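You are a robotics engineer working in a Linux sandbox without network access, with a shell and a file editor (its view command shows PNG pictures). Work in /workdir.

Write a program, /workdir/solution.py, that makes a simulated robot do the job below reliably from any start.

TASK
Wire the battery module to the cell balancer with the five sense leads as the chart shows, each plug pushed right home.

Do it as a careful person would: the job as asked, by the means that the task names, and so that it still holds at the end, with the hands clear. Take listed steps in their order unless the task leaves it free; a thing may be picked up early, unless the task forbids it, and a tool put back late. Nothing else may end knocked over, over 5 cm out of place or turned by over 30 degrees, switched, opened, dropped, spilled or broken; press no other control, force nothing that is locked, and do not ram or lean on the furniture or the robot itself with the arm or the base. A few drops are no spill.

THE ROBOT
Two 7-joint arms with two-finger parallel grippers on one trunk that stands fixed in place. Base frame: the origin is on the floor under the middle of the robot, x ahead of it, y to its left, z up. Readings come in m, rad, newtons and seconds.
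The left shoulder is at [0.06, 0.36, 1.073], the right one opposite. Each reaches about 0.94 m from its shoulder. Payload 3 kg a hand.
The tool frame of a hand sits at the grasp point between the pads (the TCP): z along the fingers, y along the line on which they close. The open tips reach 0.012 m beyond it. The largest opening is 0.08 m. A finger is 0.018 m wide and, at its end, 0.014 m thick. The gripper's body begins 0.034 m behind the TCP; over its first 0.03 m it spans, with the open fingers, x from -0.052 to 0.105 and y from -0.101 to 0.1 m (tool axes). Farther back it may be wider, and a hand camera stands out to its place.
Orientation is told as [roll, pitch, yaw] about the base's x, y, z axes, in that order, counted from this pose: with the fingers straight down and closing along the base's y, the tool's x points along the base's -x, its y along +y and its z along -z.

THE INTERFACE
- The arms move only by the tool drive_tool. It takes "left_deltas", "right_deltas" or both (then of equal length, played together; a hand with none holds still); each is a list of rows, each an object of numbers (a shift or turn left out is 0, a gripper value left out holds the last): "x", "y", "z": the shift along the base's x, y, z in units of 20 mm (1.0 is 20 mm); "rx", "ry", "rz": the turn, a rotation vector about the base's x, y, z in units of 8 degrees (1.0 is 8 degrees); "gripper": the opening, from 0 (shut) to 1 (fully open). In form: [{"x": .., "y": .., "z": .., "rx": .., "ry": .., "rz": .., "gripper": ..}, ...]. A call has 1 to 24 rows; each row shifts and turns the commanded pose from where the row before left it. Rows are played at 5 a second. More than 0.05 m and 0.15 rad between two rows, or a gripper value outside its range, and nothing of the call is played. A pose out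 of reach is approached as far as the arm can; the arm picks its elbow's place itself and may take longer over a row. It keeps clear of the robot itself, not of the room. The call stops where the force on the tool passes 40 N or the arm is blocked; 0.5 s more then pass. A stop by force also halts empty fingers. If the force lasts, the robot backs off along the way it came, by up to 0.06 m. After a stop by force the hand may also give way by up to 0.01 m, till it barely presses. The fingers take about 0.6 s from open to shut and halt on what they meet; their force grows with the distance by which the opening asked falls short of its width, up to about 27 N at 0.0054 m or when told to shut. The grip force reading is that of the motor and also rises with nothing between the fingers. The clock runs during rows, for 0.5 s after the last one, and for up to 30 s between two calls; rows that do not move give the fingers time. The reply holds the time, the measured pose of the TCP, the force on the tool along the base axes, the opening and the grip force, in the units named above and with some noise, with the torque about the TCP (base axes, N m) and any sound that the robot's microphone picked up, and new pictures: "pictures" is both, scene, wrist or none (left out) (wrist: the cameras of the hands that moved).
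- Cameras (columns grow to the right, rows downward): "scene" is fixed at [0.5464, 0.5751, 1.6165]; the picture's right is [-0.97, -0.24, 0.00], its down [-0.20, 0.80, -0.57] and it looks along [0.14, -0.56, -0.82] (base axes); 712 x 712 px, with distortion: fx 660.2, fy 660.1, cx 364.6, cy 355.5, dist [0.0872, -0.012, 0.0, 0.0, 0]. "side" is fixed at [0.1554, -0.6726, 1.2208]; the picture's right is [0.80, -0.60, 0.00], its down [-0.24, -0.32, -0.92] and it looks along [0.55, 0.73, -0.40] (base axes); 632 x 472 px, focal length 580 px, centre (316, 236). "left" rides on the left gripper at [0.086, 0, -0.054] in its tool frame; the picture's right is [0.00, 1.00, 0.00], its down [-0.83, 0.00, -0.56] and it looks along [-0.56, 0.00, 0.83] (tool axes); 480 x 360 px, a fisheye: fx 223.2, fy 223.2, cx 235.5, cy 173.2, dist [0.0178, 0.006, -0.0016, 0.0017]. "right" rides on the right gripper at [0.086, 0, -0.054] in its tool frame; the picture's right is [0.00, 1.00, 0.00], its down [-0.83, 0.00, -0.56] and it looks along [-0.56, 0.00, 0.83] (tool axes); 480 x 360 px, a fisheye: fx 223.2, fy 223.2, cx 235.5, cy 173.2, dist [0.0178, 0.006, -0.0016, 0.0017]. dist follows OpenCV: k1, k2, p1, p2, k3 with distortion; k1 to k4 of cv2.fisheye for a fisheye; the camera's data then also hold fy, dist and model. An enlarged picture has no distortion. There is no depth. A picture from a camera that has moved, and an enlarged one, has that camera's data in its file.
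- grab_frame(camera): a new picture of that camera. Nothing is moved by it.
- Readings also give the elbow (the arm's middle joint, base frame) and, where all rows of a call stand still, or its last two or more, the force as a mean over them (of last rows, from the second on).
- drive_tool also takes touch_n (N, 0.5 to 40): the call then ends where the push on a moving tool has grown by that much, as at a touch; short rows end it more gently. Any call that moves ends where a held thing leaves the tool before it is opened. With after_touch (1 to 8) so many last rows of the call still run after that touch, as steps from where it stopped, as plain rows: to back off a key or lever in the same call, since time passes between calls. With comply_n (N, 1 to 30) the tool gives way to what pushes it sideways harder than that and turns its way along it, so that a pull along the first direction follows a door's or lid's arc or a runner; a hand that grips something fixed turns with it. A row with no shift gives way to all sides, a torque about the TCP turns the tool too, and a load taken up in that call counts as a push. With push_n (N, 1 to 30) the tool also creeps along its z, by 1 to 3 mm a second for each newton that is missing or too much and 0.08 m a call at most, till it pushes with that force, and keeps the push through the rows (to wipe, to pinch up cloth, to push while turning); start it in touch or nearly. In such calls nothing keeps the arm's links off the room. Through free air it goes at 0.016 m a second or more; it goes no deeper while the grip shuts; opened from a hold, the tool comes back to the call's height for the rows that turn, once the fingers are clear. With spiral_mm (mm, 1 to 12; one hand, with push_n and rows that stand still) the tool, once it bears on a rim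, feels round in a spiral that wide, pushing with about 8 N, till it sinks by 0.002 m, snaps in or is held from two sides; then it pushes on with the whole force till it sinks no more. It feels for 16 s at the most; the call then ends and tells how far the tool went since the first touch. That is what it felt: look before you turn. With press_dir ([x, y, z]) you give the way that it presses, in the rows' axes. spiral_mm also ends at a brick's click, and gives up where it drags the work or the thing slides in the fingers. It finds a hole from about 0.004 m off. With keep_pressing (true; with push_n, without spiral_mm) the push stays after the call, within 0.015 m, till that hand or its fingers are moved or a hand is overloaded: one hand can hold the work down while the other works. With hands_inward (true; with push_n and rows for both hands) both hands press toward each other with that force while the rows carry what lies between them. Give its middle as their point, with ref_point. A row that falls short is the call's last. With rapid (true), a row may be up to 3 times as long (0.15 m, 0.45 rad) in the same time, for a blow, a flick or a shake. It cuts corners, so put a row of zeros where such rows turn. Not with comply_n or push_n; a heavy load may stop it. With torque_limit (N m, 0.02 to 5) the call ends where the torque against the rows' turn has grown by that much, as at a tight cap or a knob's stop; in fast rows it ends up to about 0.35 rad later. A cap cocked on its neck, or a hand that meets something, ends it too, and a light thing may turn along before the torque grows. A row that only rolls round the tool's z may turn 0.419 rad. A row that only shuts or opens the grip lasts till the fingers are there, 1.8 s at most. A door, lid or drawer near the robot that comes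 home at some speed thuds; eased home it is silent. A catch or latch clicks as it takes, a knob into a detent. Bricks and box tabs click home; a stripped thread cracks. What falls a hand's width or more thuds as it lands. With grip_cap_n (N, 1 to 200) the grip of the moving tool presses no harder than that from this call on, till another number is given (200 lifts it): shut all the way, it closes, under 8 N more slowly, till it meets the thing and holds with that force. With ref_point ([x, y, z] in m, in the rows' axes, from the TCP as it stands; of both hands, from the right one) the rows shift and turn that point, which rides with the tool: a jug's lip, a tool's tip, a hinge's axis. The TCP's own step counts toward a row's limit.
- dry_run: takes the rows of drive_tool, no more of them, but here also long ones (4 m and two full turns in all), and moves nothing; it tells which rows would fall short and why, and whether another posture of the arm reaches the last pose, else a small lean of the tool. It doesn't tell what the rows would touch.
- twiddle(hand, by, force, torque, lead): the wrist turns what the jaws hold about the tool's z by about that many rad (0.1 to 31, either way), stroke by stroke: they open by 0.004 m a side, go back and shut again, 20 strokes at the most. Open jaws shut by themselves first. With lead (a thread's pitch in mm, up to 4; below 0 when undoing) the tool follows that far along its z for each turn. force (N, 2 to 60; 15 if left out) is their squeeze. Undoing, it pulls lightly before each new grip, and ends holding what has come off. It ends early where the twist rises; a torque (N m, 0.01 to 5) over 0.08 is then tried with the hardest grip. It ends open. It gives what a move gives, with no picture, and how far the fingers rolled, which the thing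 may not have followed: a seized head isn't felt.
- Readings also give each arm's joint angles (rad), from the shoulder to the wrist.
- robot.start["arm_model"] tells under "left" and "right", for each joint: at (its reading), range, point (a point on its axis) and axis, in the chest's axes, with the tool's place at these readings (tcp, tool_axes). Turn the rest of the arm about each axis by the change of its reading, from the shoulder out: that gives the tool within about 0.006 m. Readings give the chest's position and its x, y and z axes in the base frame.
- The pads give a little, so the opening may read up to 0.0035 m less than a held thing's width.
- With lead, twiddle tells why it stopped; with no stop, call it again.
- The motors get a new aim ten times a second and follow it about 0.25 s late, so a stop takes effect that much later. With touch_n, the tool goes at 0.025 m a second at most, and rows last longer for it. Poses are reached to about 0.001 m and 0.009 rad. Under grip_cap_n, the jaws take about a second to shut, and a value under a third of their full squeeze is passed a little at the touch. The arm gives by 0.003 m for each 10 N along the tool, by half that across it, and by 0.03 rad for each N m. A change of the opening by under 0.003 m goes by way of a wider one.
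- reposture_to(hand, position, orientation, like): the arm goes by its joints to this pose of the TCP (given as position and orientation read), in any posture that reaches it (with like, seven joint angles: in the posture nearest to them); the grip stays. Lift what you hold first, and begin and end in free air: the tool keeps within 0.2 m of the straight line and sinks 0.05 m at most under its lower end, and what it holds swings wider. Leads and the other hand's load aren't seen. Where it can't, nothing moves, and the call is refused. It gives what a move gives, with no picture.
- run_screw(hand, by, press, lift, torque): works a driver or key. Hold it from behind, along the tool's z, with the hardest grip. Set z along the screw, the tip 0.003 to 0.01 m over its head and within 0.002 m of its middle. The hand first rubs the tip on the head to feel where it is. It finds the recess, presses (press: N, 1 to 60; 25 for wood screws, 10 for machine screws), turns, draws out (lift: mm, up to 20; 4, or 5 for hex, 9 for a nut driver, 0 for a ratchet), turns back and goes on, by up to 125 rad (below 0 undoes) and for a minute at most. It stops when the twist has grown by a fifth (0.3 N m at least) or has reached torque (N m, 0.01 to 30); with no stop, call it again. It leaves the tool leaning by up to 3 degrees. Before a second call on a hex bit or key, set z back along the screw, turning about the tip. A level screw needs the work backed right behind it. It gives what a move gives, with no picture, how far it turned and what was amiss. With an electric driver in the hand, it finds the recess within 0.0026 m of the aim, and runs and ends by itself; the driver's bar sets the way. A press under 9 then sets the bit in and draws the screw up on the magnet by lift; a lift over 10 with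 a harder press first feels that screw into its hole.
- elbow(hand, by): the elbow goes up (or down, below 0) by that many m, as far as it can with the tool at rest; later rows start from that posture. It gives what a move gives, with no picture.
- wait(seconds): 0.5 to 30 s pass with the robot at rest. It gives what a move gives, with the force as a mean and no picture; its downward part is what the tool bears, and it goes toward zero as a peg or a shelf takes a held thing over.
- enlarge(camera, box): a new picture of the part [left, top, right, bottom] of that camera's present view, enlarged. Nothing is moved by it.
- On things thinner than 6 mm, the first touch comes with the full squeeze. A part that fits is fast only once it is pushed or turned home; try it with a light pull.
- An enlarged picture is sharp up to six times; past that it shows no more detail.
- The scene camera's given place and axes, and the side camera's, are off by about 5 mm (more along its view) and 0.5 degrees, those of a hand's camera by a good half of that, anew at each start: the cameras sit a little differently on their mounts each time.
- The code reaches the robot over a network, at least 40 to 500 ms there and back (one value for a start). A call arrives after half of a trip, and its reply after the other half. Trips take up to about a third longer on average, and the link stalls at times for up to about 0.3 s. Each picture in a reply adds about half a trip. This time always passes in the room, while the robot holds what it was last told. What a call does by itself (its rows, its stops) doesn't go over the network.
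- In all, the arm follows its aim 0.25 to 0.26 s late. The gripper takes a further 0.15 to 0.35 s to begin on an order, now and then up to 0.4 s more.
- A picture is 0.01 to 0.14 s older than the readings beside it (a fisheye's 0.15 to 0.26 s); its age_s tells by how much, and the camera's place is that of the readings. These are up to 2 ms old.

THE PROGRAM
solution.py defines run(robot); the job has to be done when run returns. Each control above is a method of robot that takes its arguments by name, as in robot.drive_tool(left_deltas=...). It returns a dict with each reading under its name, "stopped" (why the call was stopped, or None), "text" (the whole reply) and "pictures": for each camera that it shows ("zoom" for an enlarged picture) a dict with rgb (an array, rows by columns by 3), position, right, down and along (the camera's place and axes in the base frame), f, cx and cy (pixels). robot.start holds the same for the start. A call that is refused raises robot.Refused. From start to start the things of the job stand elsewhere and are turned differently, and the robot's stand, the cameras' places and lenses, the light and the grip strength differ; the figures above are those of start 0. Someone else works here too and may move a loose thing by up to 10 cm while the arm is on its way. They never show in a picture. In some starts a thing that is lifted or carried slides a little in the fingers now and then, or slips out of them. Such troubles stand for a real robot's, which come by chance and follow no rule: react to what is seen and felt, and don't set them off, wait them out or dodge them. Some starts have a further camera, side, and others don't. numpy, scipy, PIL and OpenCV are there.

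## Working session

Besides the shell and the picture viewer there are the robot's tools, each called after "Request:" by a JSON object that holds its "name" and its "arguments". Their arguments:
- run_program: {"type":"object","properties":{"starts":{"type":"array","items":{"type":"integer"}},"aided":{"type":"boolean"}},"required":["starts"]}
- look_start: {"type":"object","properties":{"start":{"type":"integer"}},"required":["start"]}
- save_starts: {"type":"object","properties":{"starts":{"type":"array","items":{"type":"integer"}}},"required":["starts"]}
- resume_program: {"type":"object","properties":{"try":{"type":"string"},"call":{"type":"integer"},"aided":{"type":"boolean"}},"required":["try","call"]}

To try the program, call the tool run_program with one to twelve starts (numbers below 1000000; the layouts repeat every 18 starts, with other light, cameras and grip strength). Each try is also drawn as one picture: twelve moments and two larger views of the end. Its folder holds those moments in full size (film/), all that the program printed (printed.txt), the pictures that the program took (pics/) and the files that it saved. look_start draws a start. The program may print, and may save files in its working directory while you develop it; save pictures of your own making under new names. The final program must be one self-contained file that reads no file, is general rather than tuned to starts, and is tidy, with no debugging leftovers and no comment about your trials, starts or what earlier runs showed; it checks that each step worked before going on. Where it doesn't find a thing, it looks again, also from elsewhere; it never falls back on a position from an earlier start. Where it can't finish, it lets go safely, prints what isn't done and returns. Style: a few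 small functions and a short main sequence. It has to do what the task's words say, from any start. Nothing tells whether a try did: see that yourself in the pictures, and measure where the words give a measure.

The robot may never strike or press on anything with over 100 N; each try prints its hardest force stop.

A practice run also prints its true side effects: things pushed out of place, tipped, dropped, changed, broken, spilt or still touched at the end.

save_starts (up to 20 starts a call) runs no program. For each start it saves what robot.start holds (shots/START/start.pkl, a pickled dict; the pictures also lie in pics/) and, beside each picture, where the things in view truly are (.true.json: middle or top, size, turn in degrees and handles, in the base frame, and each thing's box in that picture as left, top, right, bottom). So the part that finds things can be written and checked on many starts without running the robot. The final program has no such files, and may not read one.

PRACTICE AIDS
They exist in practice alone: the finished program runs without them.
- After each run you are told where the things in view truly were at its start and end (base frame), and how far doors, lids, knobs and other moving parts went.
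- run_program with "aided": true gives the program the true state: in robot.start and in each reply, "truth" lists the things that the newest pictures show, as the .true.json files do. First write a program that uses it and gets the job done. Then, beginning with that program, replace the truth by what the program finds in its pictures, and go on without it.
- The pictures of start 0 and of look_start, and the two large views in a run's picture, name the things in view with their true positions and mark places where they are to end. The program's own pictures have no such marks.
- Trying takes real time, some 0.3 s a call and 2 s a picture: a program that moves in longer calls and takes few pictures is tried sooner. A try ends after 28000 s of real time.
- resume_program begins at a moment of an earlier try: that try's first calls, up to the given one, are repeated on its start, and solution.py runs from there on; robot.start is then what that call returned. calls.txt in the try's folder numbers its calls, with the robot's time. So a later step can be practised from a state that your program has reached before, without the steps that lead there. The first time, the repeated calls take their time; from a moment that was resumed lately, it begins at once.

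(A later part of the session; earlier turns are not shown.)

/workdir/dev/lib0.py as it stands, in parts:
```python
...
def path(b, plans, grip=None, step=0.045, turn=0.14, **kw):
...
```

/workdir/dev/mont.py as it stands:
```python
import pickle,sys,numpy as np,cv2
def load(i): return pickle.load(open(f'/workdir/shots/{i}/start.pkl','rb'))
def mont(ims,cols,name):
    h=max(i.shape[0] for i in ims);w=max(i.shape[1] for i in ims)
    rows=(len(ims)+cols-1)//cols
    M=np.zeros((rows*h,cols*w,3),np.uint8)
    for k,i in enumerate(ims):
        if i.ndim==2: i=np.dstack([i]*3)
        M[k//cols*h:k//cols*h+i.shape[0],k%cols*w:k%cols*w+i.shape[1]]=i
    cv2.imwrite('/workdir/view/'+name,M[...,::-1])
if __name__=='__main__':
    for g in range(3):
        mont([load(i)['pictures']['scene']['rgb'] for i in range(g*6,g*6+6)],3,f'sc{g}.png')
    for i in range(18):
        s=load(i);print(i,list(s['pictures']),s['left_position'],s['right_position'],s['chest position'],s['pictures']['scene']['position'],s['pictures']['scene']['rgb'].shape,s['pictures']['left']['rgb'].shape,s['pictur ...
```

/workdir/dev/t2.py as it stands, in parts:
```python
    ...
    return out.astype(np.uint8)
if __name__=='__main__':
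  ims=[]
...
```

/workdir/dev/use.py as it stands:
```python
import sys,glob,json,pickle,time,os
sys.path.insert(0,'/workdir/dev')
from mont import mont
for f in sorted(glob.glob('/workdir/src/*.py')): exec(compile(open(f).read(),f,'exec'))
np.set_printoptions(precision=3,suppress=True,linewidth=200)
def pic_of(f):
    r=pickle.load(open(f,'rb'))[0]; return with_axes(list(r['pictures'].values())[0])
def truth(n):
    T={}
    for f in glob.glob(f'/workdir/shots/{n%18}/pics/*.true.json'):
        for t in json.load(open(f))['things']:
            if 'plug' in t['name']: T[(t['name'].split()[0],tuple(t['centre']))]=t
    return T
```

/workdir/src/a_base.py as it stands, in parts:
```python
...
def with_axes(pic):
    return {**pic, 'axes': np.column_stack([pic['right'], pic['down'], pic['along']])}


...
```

View /workdir/runs/010_start45/film.png

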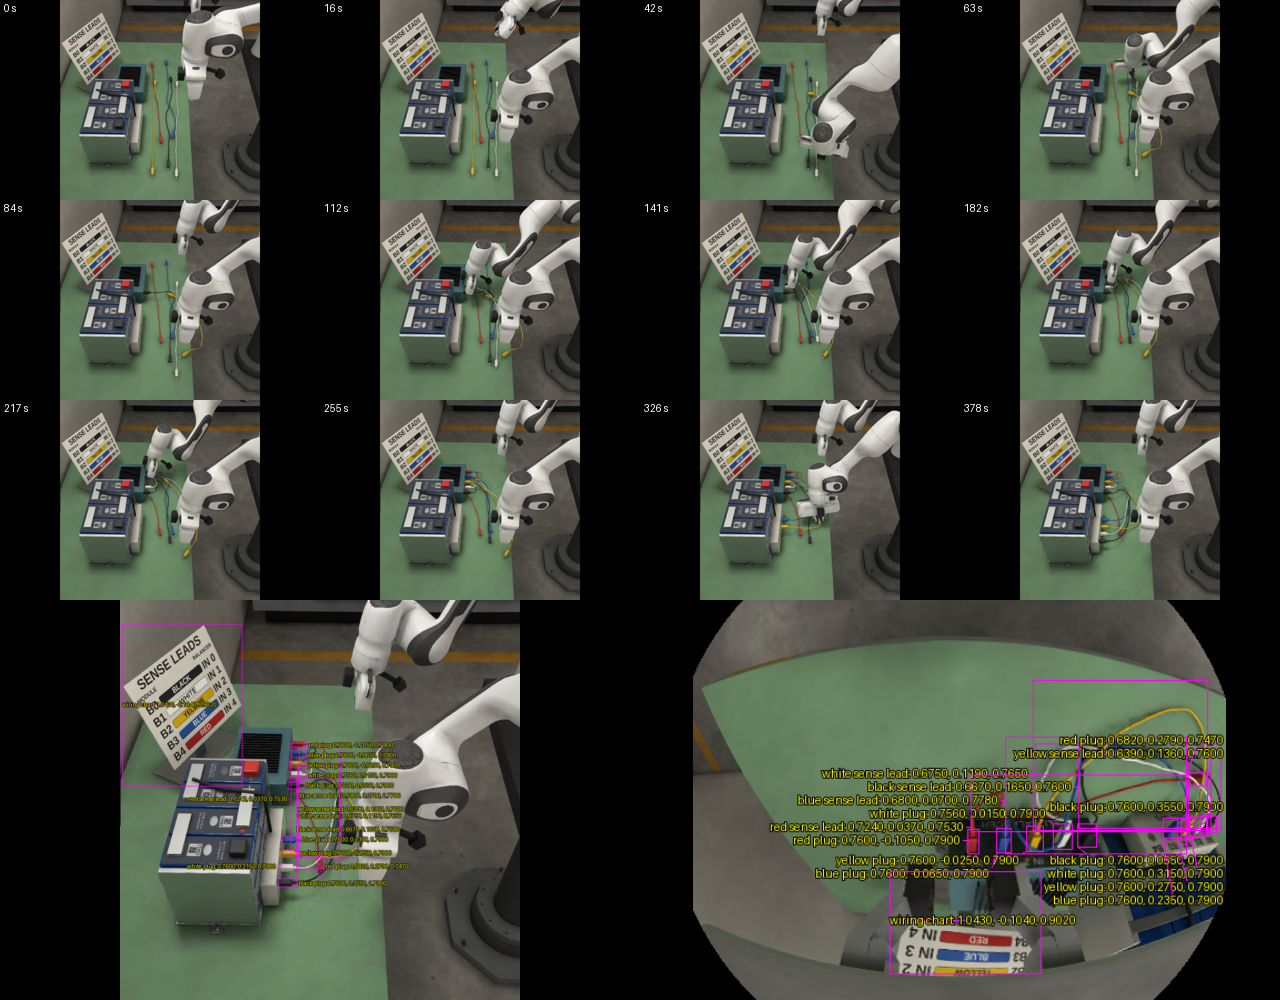

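```bash
cd /workdir; awk '/STEP .*balancer., 0/{f=1} /STEP .*balancer., 1/{f=0} f' runs/010_start45/log.txt | cut -c1-230; echo; awk '/STEP .*balancer., 2/{c++} c==1' runs/010_start45/log.txt | head -32 | cut -c1-330
```

```text
# STEP ('balancer', 0) plug_in right (0, 18.0, -0.005) ()
38 57.7 drive r 13 [0.6311, -0.0898, 0.8293] [0.2, -18.2, -80.1] F [-0.3, -0.5, 0.0] w 0.0213 q [0.8, 0.7, -0.4, 1.8, -0.1, 0.8, 2.0]
39 enlarge right [156, 59, 323, 226]
# close Plug(colour='black', centre=array([ 0.6321, -0.0959,  0.7472]), yaw=np.float64(-79.80793592090359), rise=np.float64(-0.0593833195071254)) [Plug(colour='black', centre=array([ 0.6329, -0.0955,  0.7472]), yaw=np.float64(-84.
40 59.2 drive r 2 [0.6323, -0.0902, 0.7764] [-0.1, -17.9, -84.1] F [-0.8, -0.4, -0.1] w 0.0213 q [1.0, 0.8, -0.5, 1.8, 0.1, 0.8, 1.9]
41 60.5 drive r 1 [0.6324, -0.0904, 0.7586] [0.0, -17.9, -84.0] F [0.6, -0.3, 0.1] w 0.0213 q [1.0, 0.9, -0.5, 1.7, 0.2, 0.8, 1.9]
42 61.8 drive r 1 [0.6323, -0.0903, 0.7588] [0.0, -18.0, -84.0] F [-0.8, 0.1, 0.3] w 0.0109 q [1.0, 0.9, -0.5, 1.7, 0.2, 0.8, 1.9]
43 62.8 drive r 2 [0.6307, -0.0897, 0.8084] [0.0, -18.0, -84.0] F [0.6, -0.3, -1.0] w 0.0109 q [1.0, 0.8, -0.6, 1.8, 0.2, 0.8, 1.9]
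44 enlarge right [167, 176, 317, 326]
# truth [('bla', [0.632, -0.096, 0.797], -174.0, 90)]
45 67.0 drive r 17 [0.7056, 0.0512, 0.8031] [0.1, -18.1, 0.0] F [0.8, -0.3, -0.3] w 0.0109 q [0.7, 0.9, -0.2, 1.5, -0.1, 0.5, 0.7]
46 enlarge right [167, 176, 317, 326]
# truth [('bla', [0.712, 0.051, 0.791], -90.0, 90)]
47 68.0 drive r 1 [0.7298, 0.0539, 0.8011] [0.2, -18.0, 0.0] F [0.0, 0.0, 1.1] w 0.0109 q [0.7, 1.0, -0.2, 1.3, -0.1, 0.6, 0.7]
48 68.8 drive r 1 [0.7321, 0.0533, 0.8027] [-0.4, -18.1, 0.2] F [-0.8, 0.5, -0.5] w 0.0109 q [0.7, 1.0, -0.2, 1.3, -0.1, 0.6, 0.7]
49 69.6 drive r 1 [0.7318, 0.0544, 0.8015] [0.1, -18.1, 0.0] F [0.3, -0.1, 0.6] w 0.0109 q [0.7, 1.0, -0.2, 1.3, -0.1, 0.6, 0.7]
50 79.0 drive r 2 [0.7537, 0.0544, 0.8023] [0.8, -17.2, 0.2] F [-2.7, 0.3, 0.3] w 0.0109 q [0.7, 1.1, -0.2, 1.2, -0.0, 0.6, 0.6] the right tool went since the first touch: [0.0061, -0.0003, 0.0002] heard: snap stopped in row 2 (ri
# depth [ 2.0906  0.6951  0.4003  0.2986 -0.8097]
51 80.6 drive r 1 [0.7537, 0.0544, 0.8023] [0.8, -17.2, 0.2] F [-0.1, -0.1, 0.0] w 0.022 q [0.7, 1.1, -0.2, 1.2, -0.0, 0.6, 0.6]
52 81.6 drive r 2 [0.7536, 0.0553, 0.8516] [0.2, -17.2, 0.4] F [1.3, 0.7, -0.7] w 0.022 q [0.7, 1.0, -0.2, 1.2, -0.0, 0.7, 0.6]
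53 84.2 drive r 10 [0.5901, -0.1278, 0.9309] [-0.1, -9.9, -0.1] F [0.2, -0.6, 0.0] w 0.022 q [0.6, 0.2, -0.2, 2.2, -0.1, 0.5, 0.5]
54 grab_frame left None
55 grab_frame right None
# ends m0(138,60,86)0 m1(164,168,89)0 b1(174,-71,-90)0 b2(136,59,-36)0 m3(148,58,76)0 b3(113,-175,-85)0 m4(93,122,97)-45 b4(26,-112,-80)0

# STEP ('balancer', 2) plug_in right (0, 18.0, -0.005) ()
77 123.8 drive r 9 [0.6452, 0.0402, 0.8266] [-0.2, -17.8, -37.0] F [-0.9, -0.3, -0.3] w 0.022 q [1.1, 0.8, -0.5, 1.6, 0.1, 0.7, 1.3]
78 enlarge right [158, 62, 329, 233]
# close Plug(colour='yellow', centre=array([0.6514, 0.038 , 0.7484]), yaw=np.float64(-36.600717509548986), rise=np.float64(-1.389307562508877)) [Plug(colour='yellow', centre=array([0.6476, 0.0406, 0.7472]), yaw=np.float64(-34.95980193480506), rise=np.float64(0.8724187869294766))]
79 125.4 drive r 2 [0.6429, 0.044, 0.7788] [0.0, -18.1, -34.9] F [-0.2, 0.6, -0.3] w 0.022 q [1.0, 0.9, -0.5, 1.6, 0.1, 0.6, 1.3]
80 126.2 drive r 1 [0.644, 0.044, 0.7764] [0.0, -18.0, -34.9] F [0.1, 0.2, 0.3] w 0.022 q [1.0, 0.9, -0.5, 1.6, 0.1, 0.6, 1.3]
81 127.5 drive r 1 [0.6436, 0.0426, 0.7595] [0.0, -18.0, -34.9] F [1.5, -0.3, 0.7] w 0.022 q [1.0, 1.0, -0.4, 1.6, 0.1, 0.6, 1.3]
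82 129.2 drive r 1 [0.6439, 0.043, 0.7604] [0.1, -18.0, -34.7] F [-1.1, -0.7, 0.5] w 0.0113 q [1.0, 1.0, -0.4, 1.6, 0.1, 0.6, 1.3]
83 130.2 drive r 2 [0.6434, 0.0437, 0.8078] [0.0, -18.0, -35.1] F [-0.5, 0.1, -0.2] w 0.0111 q [1.1, 0.9, -0.5, 1.6, 0.1, 0.6, 1.3]
84 enlarge right [167, 176, 317, 326]
# truth [('yel', [0.649, 0.039, 0.797], -125.0, 84)]
85 133.4 drive r 12 [0.7034, -0.0279, 0.8018] [0.0, -18.1, 0.1] F [-0.4, 0.2, 0.2] w 0.0111 q [0.7, 0.8, -0.2, 1.7, 0.0, 0.4, 0.5]
86 enlarge right [167, 176, 317, 326]
# truth [('yel', [0.71, -0.028, 0.791], -90.0, 84)]
87 134.6 drive r 1 [0.7315, -0.0267, 0.802] [0.0, -18.1, 0.1] F [-0.3, -0.3, -1.0] w 0.0111 q [0.7, 0.9, -0.2, 1.6, 0.0, 0.4, 0.5]
88 140.6 drive r 2 [0.7473, -0.0257, 0.8041] [0.2, -17.2, 0.2] F [-1.2, 0.5, -1.9] w 0.0111 q [0.6, 0.9, -0.2, 1.5, 0.0, 0.5, 0.5] the right tool went since the first touch: [0.0079, 0.0007, 0.0029] stopped in row 2 (right hand): it sank and bears again, or is held from two sides; the commanded pose is now the measured one
# depth [-4.5434  0.5947  2.2003  0.055  -0.8112]
89 enlarge right [167, 176, 317, 326]
# truth [('yel', [0.755, -0.026, 0.793], -90.0, 83)]
90 141.8 drive r 2 [0.7011, -0.0283, 0.804] [-0.1, -17.4, 0.3] F [-0.4, -0.6, -0.4] w 0.0111 q [0.7, 0.8, -0.2, 1.7, 0.0, 0.4, 0.5]
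91 146.3 drive r 16 [0.6342, -0.0909, 0.8458] [1.2, -17.3, -57.2] F [5.6, 7.4, -3.1] w 0.011 q [1.1, 0.7, -0.6, 1.9, 0.1, 0.6, 1.5] stops so far: 1, the hardest at 45 N stopped in row 13 (right hand): the force on the tool passed its limit at 45 N (the readings are from after the stop); the commanded pose is now the measured one
# TROUBLE the right hand did not reach its place (stopped in row 13 (right hand): the force on the tool passed its limit at 45 N (the readings are from after the stop); the commanded pose is now the measured one)
92 148.2 drive r 1 [0.6339, -0.0902, 0.8454] [1.4, -17.3, -57.2] F [1.1, 3.5, -1.4] w 0.0225 q [1.1, 0.7, -0.6, 1.9, 0.1, 0.6, 1.5] stops so far: 1, the hardest at 45 N
93 149.3 drive r 2 [0.6346, -0.093, 0.8942] [-0.1, -17.5, -56.8] F [0.4, 0.7, -1.1] w 0.0222 q [1.1, 0.6, -0.7, 1.9, 0.1, 0.7, 1.5] stops so far: 1, the hardest at 45 N
94 151.7 drive r 9 [0.5918, -0.1265, 0.9306] [-0.2, -10.2, -0.1] F [-0.1, -0.2, -0.9] w 0.0222 q [0.8, 0.2, -0.4, 2.2, 0.0, 0.5, 0.4] stops so far: 1, the hardest at 45 N
95 grab_frame left None
96 grab_frame right None
# ends m0(137,-39,92)-15 m1(176,-161,76)0 m2(209,112,58)0 b2(110,-55,-63)15 m3(144,49,94)-15 b3(113,-175,-85)0 m4(93,122,97)-45 b4(27,-112,-80)0
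# STEP ('balancer', 3) plug_in right (0, 18.0, -0.005) ()
97 159.0 drive r 15 [0.6586, -0.2354, 0.8292] [0.0, -17.8, -85.5] F [-0.4, -0.5, -0.6] w 0.0222 q [0.9, 0.7, -0.7, 1.9, 0.2, 0.7, 1.7] stops so far: 1, the hardest at 45 N
98 enlarge right [156, 59, 323, 227]
# close Plug(colour='blue', centre=array([ 0.6589, -0.2415,  0.7472]), yaw=np.float64(-85.43776468921793), rise=np.float64(0.011821408679563036)) [Plug(colour='blue', centre=array([ 0.6589, -0.2406,  0.7472]), yaw=np.float64(-86.00702288265553), rise=np.float64(0.37508274374699635)), Plug(colour='blue', centre=array([ 0.6589, -0
```

```bash
cd /workdir; grep -E "^#" runs/010_start52/log.txt | grep -v "^# close" | sed 's/np.float64//' | cut -c1-200
```

```text
# left module Panel(centre=array([0.7731, 0.1761, 0.7891]), yaw=(0.46375645046619085)) [-1.4763  1.3918 -3.2109 -1.459   0.3676 -3.8871] 0.10928504009487483
# right balancer Panel(centre=array([ 0.7723, -0.1266,  0.7883]), yaw=(-0.264039392620888)) [-1.9455 -0.7519 -2.0461 -9.6419 -7.7564  7.0088] 0.09396930118214186
# ends m0(126,-3,93)0 b0(121,-241,-88)0 m1(185,147,87)0 b1(210,-89,-92)0 m2(81,187,92)0 b2(59,-50,-87)X m3(132,214,86)0 b3(164,-23,-93)0 m4(64,178,92)X b4(81,-47,-95)X
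# STEP ('balancer', 4) shift right (0, -20, 0.004) (True,)
# haul [array([  0.5419,   0.1295,   1.215 , -70.    , -20.    ]), array([  0.5419,   0.0345,   1.215 , -70.    , -20.    ])] [0.6618 0.2189 0.746 ]
# truth [('bla', [0.648, 0.255, 0.747], -179.0, 90), ('bla', [0.653, -0.289, 0.747], -180.0, 90), ('whi', [0.588, 0.365, 0.747], 177.0, 90), ('whi', [0.562, -0.178, 0.747], 177.0, 90), ('yel', [0.692,
# ends m0(126,-3,97)0 b0(121,-241,-88)0 m1(185,147,87)0 b1(210,-89,-92)0 m2(81,187,92)0 b2(58,-50,-87)X m3(132,214,86)0 b3(163,-23,-94)0 m4(100,128,38)-30 b4(188,-62,-76)0
# STEP ('module', 2) shift left (0, 18.0, -0.005) (True,)
# haul [array([ 0.5419, -0.0398,  1.2158, 70.    ,  0.    ]), array([ 0.5419,  0.0702,  1.2158, 70.    ,  0.    ])] [ 0.6606 -0.115   0.7452]
# truth [('bla', [0.648, 0.255, 0.747], -179.0, 90), ('bla', [0.653, -0.289, 0.747], -179.0, 90), ('whi', [0.588, 0.365, 0.747], 177.0, 90), ('whi', [0.562, -0.178, 0.747], 177.0, 90), ('yel', [0.543,
# ends m0(126,-3,94)0 b0(122,-241,-88)0 m1(184,148,86)0 b1(210,-89,-93)0 m2(167,123,55)0 b2(137,8,-41)0 m3(132,214,87)0 b3(163,-23,-93)0 m4(90,28,-33)0 b4(195,-62,-74)0
# STEP ('balancer', 0) plug_in right (0, 18.0, -0.005) ()
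# truth [('bla', [0.653, -0.289, 0.797], -179.0, 90)]
# truth [('bla', [0.712, -0.047, 0.79], -91.0, 90)]
# depth [-0.6284  1.2763  0.7024  0.3394 -0.6387]
# ends m0(133,-33,91)0 m1(184,148,86)0 b1(210,-89,-92)0 m2(168,123,54)0 b2(140,22,-30)0 m3(132,214,86)0 b3(164,-22,-94)0 m4(90,29,-32)0 b4(196,-62,-74)0
# STEP ('balancer', 2) plug_in right (0, 18.0, -0.005) ()
# truth [('yel', [0.633, -0.104, 0.796], -120.0, 90)]
# truth [('yel', [0.71, -0.125, 0.791], -90.0, 90)]
# depth [-0.5598  1.2755  0.4024 -0.3027 -0.6966]
# ends m0(132,-32,91)0 m1(184,148,86)0 b1(210,-89,-92)0 m2(170,120,55)0 m3(132,214,86)0 b3(163,-18,-95)0 m4(89,29,-32)0 b4(196,-62,-74)0
# STEP ('balancer', 1) plug_in right (0, 18.0, -0.005) ()
# truth [('whi', [0.563, -0.181, 0.801], 177.0, 81)]
# truth [('whi', [0.71, -0.086, 0.796], -90.0, 82)]
# depth [-8.0441  1.6759 -1.9976  0.2683 -0.6894]
# truth [('whi', [0.754, -0.085, 0.793], -90.0, 84)]
# TROUBLE the plug did not go home
# ends m0(131,-33,92)0 m1(188,64,89)-45 b1(117,-142,-52)0 m2(168,117,70)-45 m3(132,214,86)0 m4(84,30,-17)0 b4(196,-64,-90)0
# STEP ('balancer', 4) plug_in right (0, 18.0, -0.005) ()
# truth [('red', [0.579, -0.271, 0.795], -46.0, 90)]
# truth [('red', [0.711, -0.208, 0.789], 40.0, 90)]
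# depth [-1.6911  1.3746  1.5024 -0.0555 -1.2123]
# ends m0(131,-33,92)0 m1(188,65,89)-45 b1(108,-157,-72)30 m2(168,117,70)-45 m3(132,214,86)0 b3(163,-18,-95)0 m4(84,31,-17)0
# STEP ('balancer', 3) plug_in right (0, 18.0, -0.005) ()
# truth [('blu', [0.609, -0.186, 0.798], 176.0, 90)]
# truth [('blu', [0.71, -0.166, 0.788], -91.0, 90)]
# depth [-0.3754  1.2751  1.0024  0.1494 -0.9832]
# ends m0(138,-32,95)0 m1(188,64,88)-45 b1(105,-164,-75)X m2(168,117,70)X m3(136,149,79)0 m4(85,31,-17)0
# STEP ('balancer', 1) shift right (0, -20, 0.012) (False,)
# ends m0(138,-32,95)0 m1(188,50,88)-30 b1(147,-136,-67)0 m2(167,112,75)X m3(138,139,79)X m4(84,32,-16)0
# STEP ('balancer', 1) plug_in right (0, 18.0, -0.005) ()
# truth [('whi', [0.623, -0.225, 0.8], -152.0, 76)]
# truth [('whi', [0.708, -0.087, 0.792], -91.0, 77)]
# depth [-4.6441  1.1759  3.5024  0.4115 -1.3836]
# truth [('whi', [0.754, -0.085, 0.796], -90.0, 75)]
# TROUBLE the plug did not go home
# ends m0(138,-32,96)0 m1(188,46,89)-30 b1(196,-125,-59)0 m2(167,110,76)X m3(140,132,80)45 m4(84,32,-16)0
# STEP ('balancer', 1) plug_in right (0, 18.0, -0.005) ()
# TROUBLE the plug is no longer where it was
# ends m0(138,-32,95)0 m1(187,46,88)-30 b1(196,-125,-59)0 m2(167,110,76)X m3(140,132,80)X m4(84,32,-16)0
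# STEP ('balancer', 1) plug_in right (0, 18.0, -0.005) ()
# TROUBLE the plug is no longer where it was
# ends m0(138,-32,95)0 m1(188,46,89)-30 b1(196,-125,-59)0 m2(167,110,76)X m3(140,132,81)X m4(84,32,-16)0
# STEP ('module', 4) plug_in left (0, 18.0, -0.005) ()
# truth [('red', [0.692, 0.127, 0.795], 88.0, 90)]
# truth [('red', [0.715, 0.098, 0.79], 104.0, 90)]
# depth [-4.1594 -1.392   1.2843 -0.4976 -0.8112]
# ends m0(138,-32,96)0 m1(188,45,89)-30 b1(196,-125,-60)0 m2(168,109,76)X m3(140,132,80)45
# STEP ('module', 3) plug_in left (45, 18.0, -0.005) ()
# TROUBLE there is no room for the hand at the plug
# ends m0(138,-32,96)0 m1(188,45,89)-30 b1(196,-125,-60)0 m2(167,109,76)X m3(140,131,80)45
# STEP ('module', 1) plug_in left (-30, 18.0, -0.005) ()
# truth []
# truth []
# depth [ 7.7118  0.3119  1.0843 -0.3473 -0.0034]
# truth []
# TROUBLE the plug did not go home
# ends m0(138,-32,96)0 m1(187,50,70)-30 b1(191,-125,-74)0 m2(161,110,59)X m3(140,132,80)45
# STEP ('module', 3) plug_in left (45, 18.0, -0.005) ()
# TROUBLE there is no room for the hand at the plug
# ends m0(138,-32,95)0 m1(186,50,70)-30 b1(191,-125,-74)0 m2(161,110,59)X m3(140,132,80)X
# STEP ('module', 1) plug_in left (-30, 18.0, -0.005) ()
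# truth [('whi', [0.586, 0.265, 0.796], 131.0, 89)]
# truth [('whi', [0.708, 0.216, 0.79], 91.0, 89)]
# depth [-1.6882 -1.0881  3.4843 -0.8886 -6.0252]
# truth [('whi', [0.755, 0.215, 0.793], 90.0, 83)]
# TROUBLE the plug did not go home
# ends m0(137,-32,93)0 m1(155,134,79)0 b1(148,-64,-80)0 m3(135,131,71)0
# STEP ('module', 0) plug_in left (0, 18.0, -0.005) ()
# TROUBLE the plug is no longer where it was
# ends m0(137,-32,93)0 m1(155,134,80)0 b1(148,-63,-80)0 m2(105,91,7)0
# STEP ('module', 2) plug_in left (0, 18.0, -0.005) ()
# TROUBLE the plug is no longer where it was
# ends m0(137,-32,92)0 m1(155,134,80)0 b1(148,-63,-81)0 m2(105,91,7)0
# STEP ('module', 2) plug_in left (0, 18.0, -0.005) ()
# TROUBLE the plug is no longer where it was
# ends m0(137,-32,93)0 m1(156,134,80)0 b1(148,-63,-80)0 m2(105,91,7)0
# STEP ('module', 0) plug_in left (0, 18.0, -0.005) ()
# TROUBLE the plug is no longer where it was
# ends m0(137,-32,93)0 m1(155,134,80)0 b1(148,-63,-80)0 m2(105,91,7)0
# STEP ('module', 2) plug_in left (0, 18.0, -0.005) ()
# TROUBLE the plug is no longer where it was
# ends m0(137,-32,93)0 m1(156,134,80)0 b1(148,-63,-80)0 m2(105,91,7)0
# STEP ('module', 1) plug_in left (0, 18.0, -0.005) ()
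# TROUBLE the plug is no longer where it was
# ends m0(137,-32,93)0 m1(155,134,80)0 b1(148,-63,-81)0 m2(104,91,8)0
# STEP ('module', 0) plug_in left (0, 18.0, -0.005) ()
# TROUBLE the plug is no longer where it was
# ends m0(137,-32,93)0 m1(156,134,80)0 b1(148,-63,-80)0 m2(105,91,7)0
# STEP ('module', 2) plug_in left (0, 18.0, -0.005) ()
# TROUBLE the plug is no longer where it was
```

```bash
cd /workdir; cat > dev/sv.py <<'E'
"""sv.py run out first last : surveys side by side, turned so that the robot is at the bottom"""
import sys,pickle,re,cv2,numpy as np
sys.path.insert(0,'/workdir/dev')
from mont import mont
d='/workdir/runs/'+sys.argv[1]; L=open(d+'/log.txt').read().split('\n')
ns=[int(l.split()[0]) for l,m in zip(L,L[1:]) if 'grab_frame left' in l and 'grab_frame right' in m][1:]
ims=[]
for n in ns[int(sys.argv[2]):int(sys.argv[3])]:
    a=[list(pickle.load(open(f'{d}/p{k:03d}.pkl','rb'))[0]['pictures'].values())[0]['rgb'][20:240][::-1,::-1] for k in (n,n+1)]
    im=np.ascontiguousarray(np.hstack(a)); cv2.putText(im,str(n),(5,20),0,0.7,(255,255,0),2); ims.append(im)
mont(ims,2,'a.png'); print(ns)
E
python3 dev/sv.py 010_start45 0 12
```

```text
[17, 36, 54, 75, 95, 115, 133, 153, 172, 192, 210, 228]
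```

View /workdir/view/a.png

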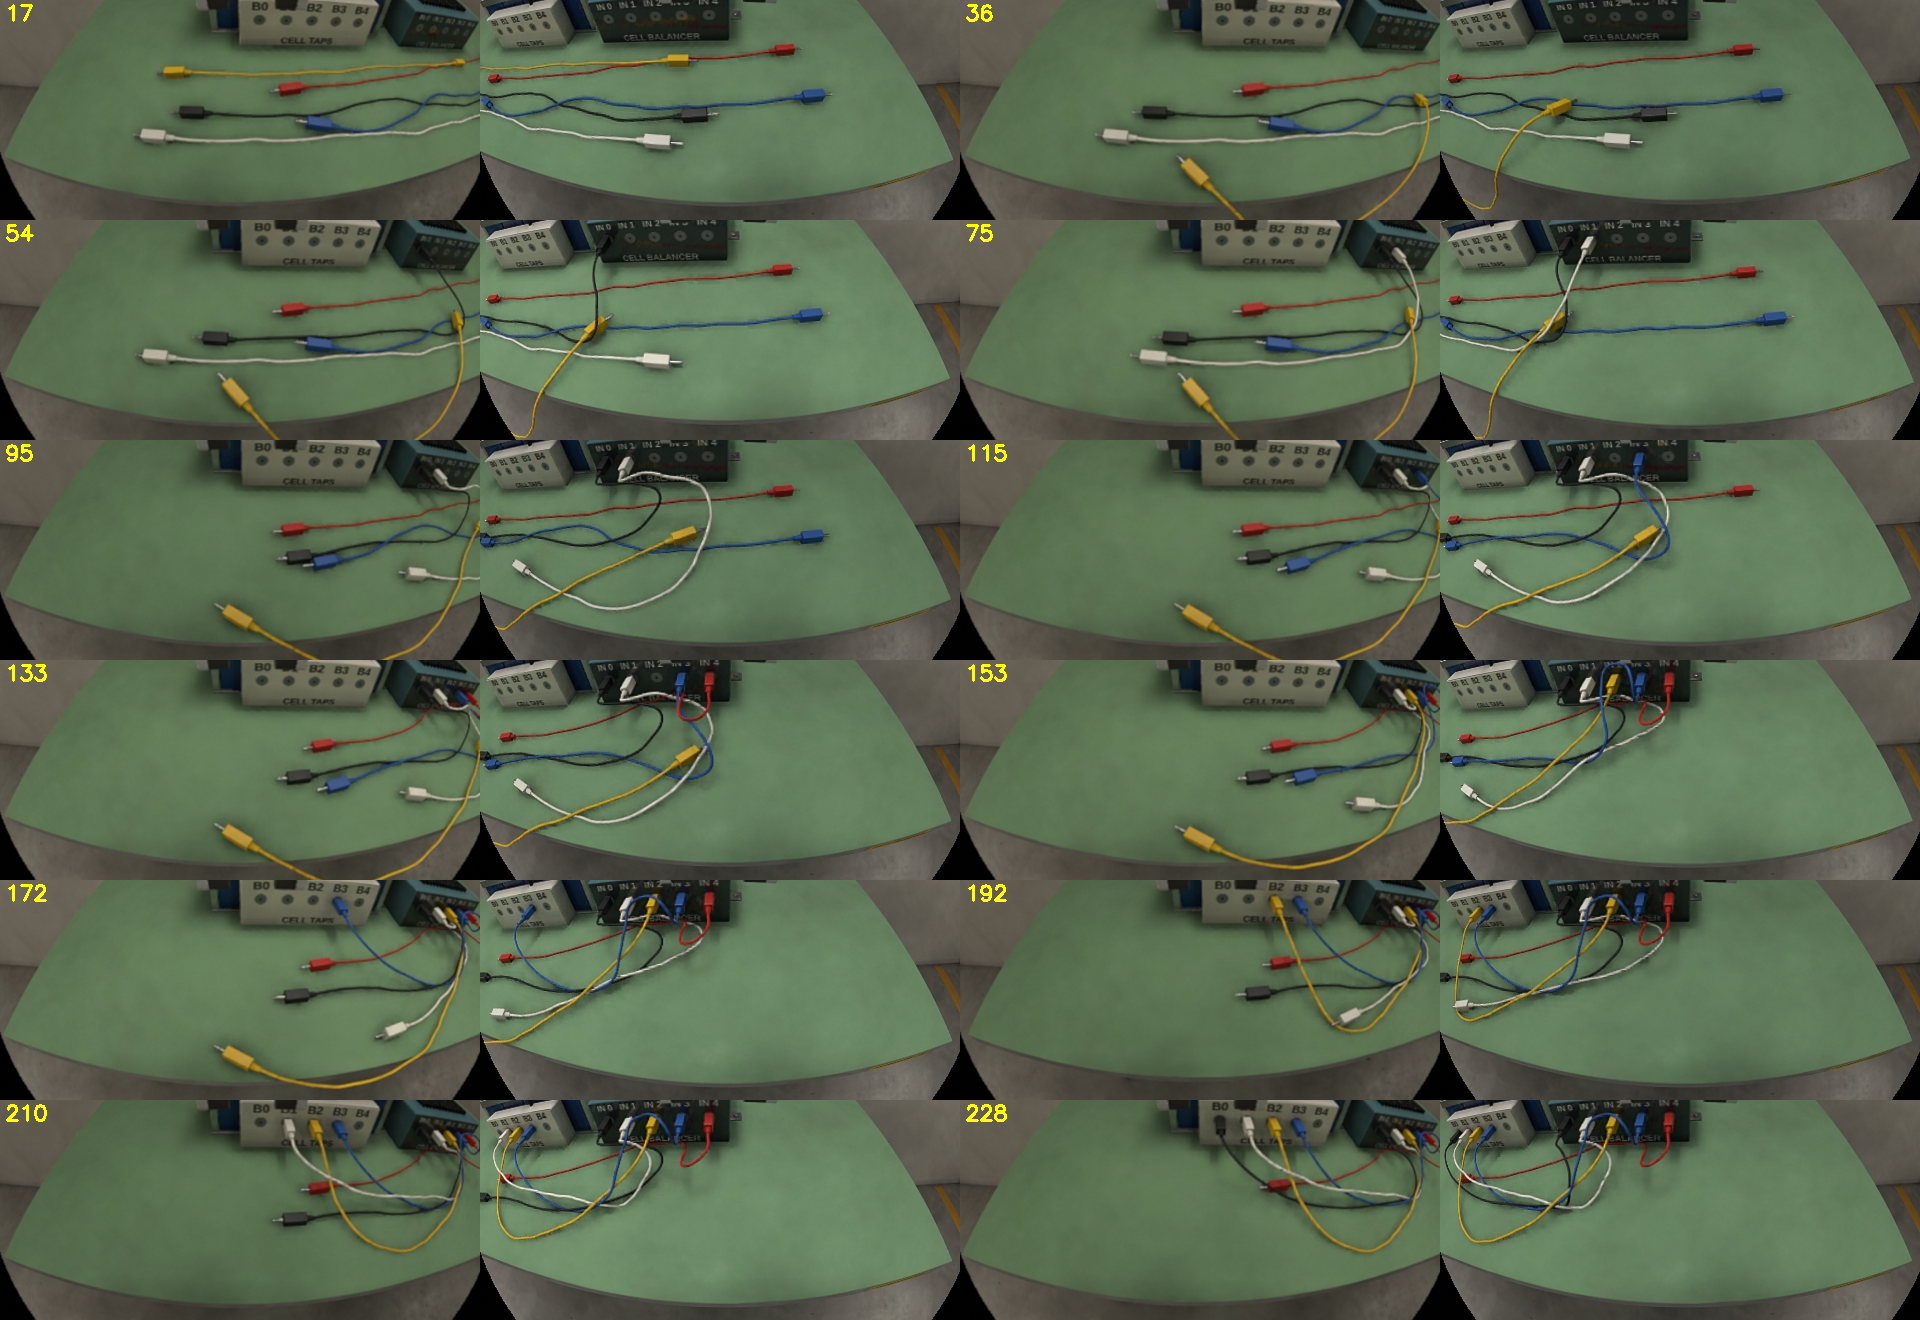

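```bash
cd /workdir; cat > dev/held.py <<'E'
from use import *
import ast
def held(d):
    L=open(d+'/log.txt').read().split('\n'); out=[]
    for l,m in zip(L,L[1:]):
        if ' enlarge ' in l and m.startswith('# truth'):
            n=int(l.split()[0]); r,last=pickle.load(open(f'{d}/p{n:03d}.pkl','rb')); out.append((n,l.split()[2],with_axes(r['pictures']['zoom']),last,ast.literal_eval(m[8:])))
    return out
if __name__=='__main__':
    ims=[]
    for d,ns in (('010_start45',(44,46,84,86)),('010_start52',None)):
        H=held('/workdir/runs/'+d); print([(h[0],h[4][0][0] if h[4] else None) for h in H])
        for n,h,p,last,t in H:
            if ns is None and len(ims)>=20: break
            if ns and n not in ns: continue
            im=cv2.resize(p['rgb'],(384,384)); cv2.putText(im,f'{n} {t[0][3] if t else ""}',(5,20),0,0.7,(255,255,0),2); ims.append(im)
    mont(ims,5,'a.png')
E
cd dev; python3 held.py
```

```text
[(44, 'bla'), (46, 'bla'), (64, 'whi'), (66, 'whi'), (84, 'yel'), (86, 'yel'), (89, 'yel'), (106, 'blu'), (108, 'blu'), (124, 'red'), (126, 'red'), (144, 'yel'), (146, 'yel'), (162, 'blu'), (164, 'blu'), (182, 'yel'), (184, 'yel'), (201, 'whi'), (203, 'whi'), (218, 'bla'), (220, 'bla')]
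[(66, 'bla'), (68, 'bla'), (84, 'yel'), (86, 'yel'), (103, 'whi'), (105, 'whi'), (108, 'whi'), (127, 'red'), (129, 'red'), (146, 'blu'), (148, 'blu'), (177, 'whi'), (179, 'whi'), (183, 'whi'), (215, 'red'), (217, 'red'), (240, None), (242, None), (245, None), (270, 'whi'), (272, 'whi'), (276, 'whi')]
```

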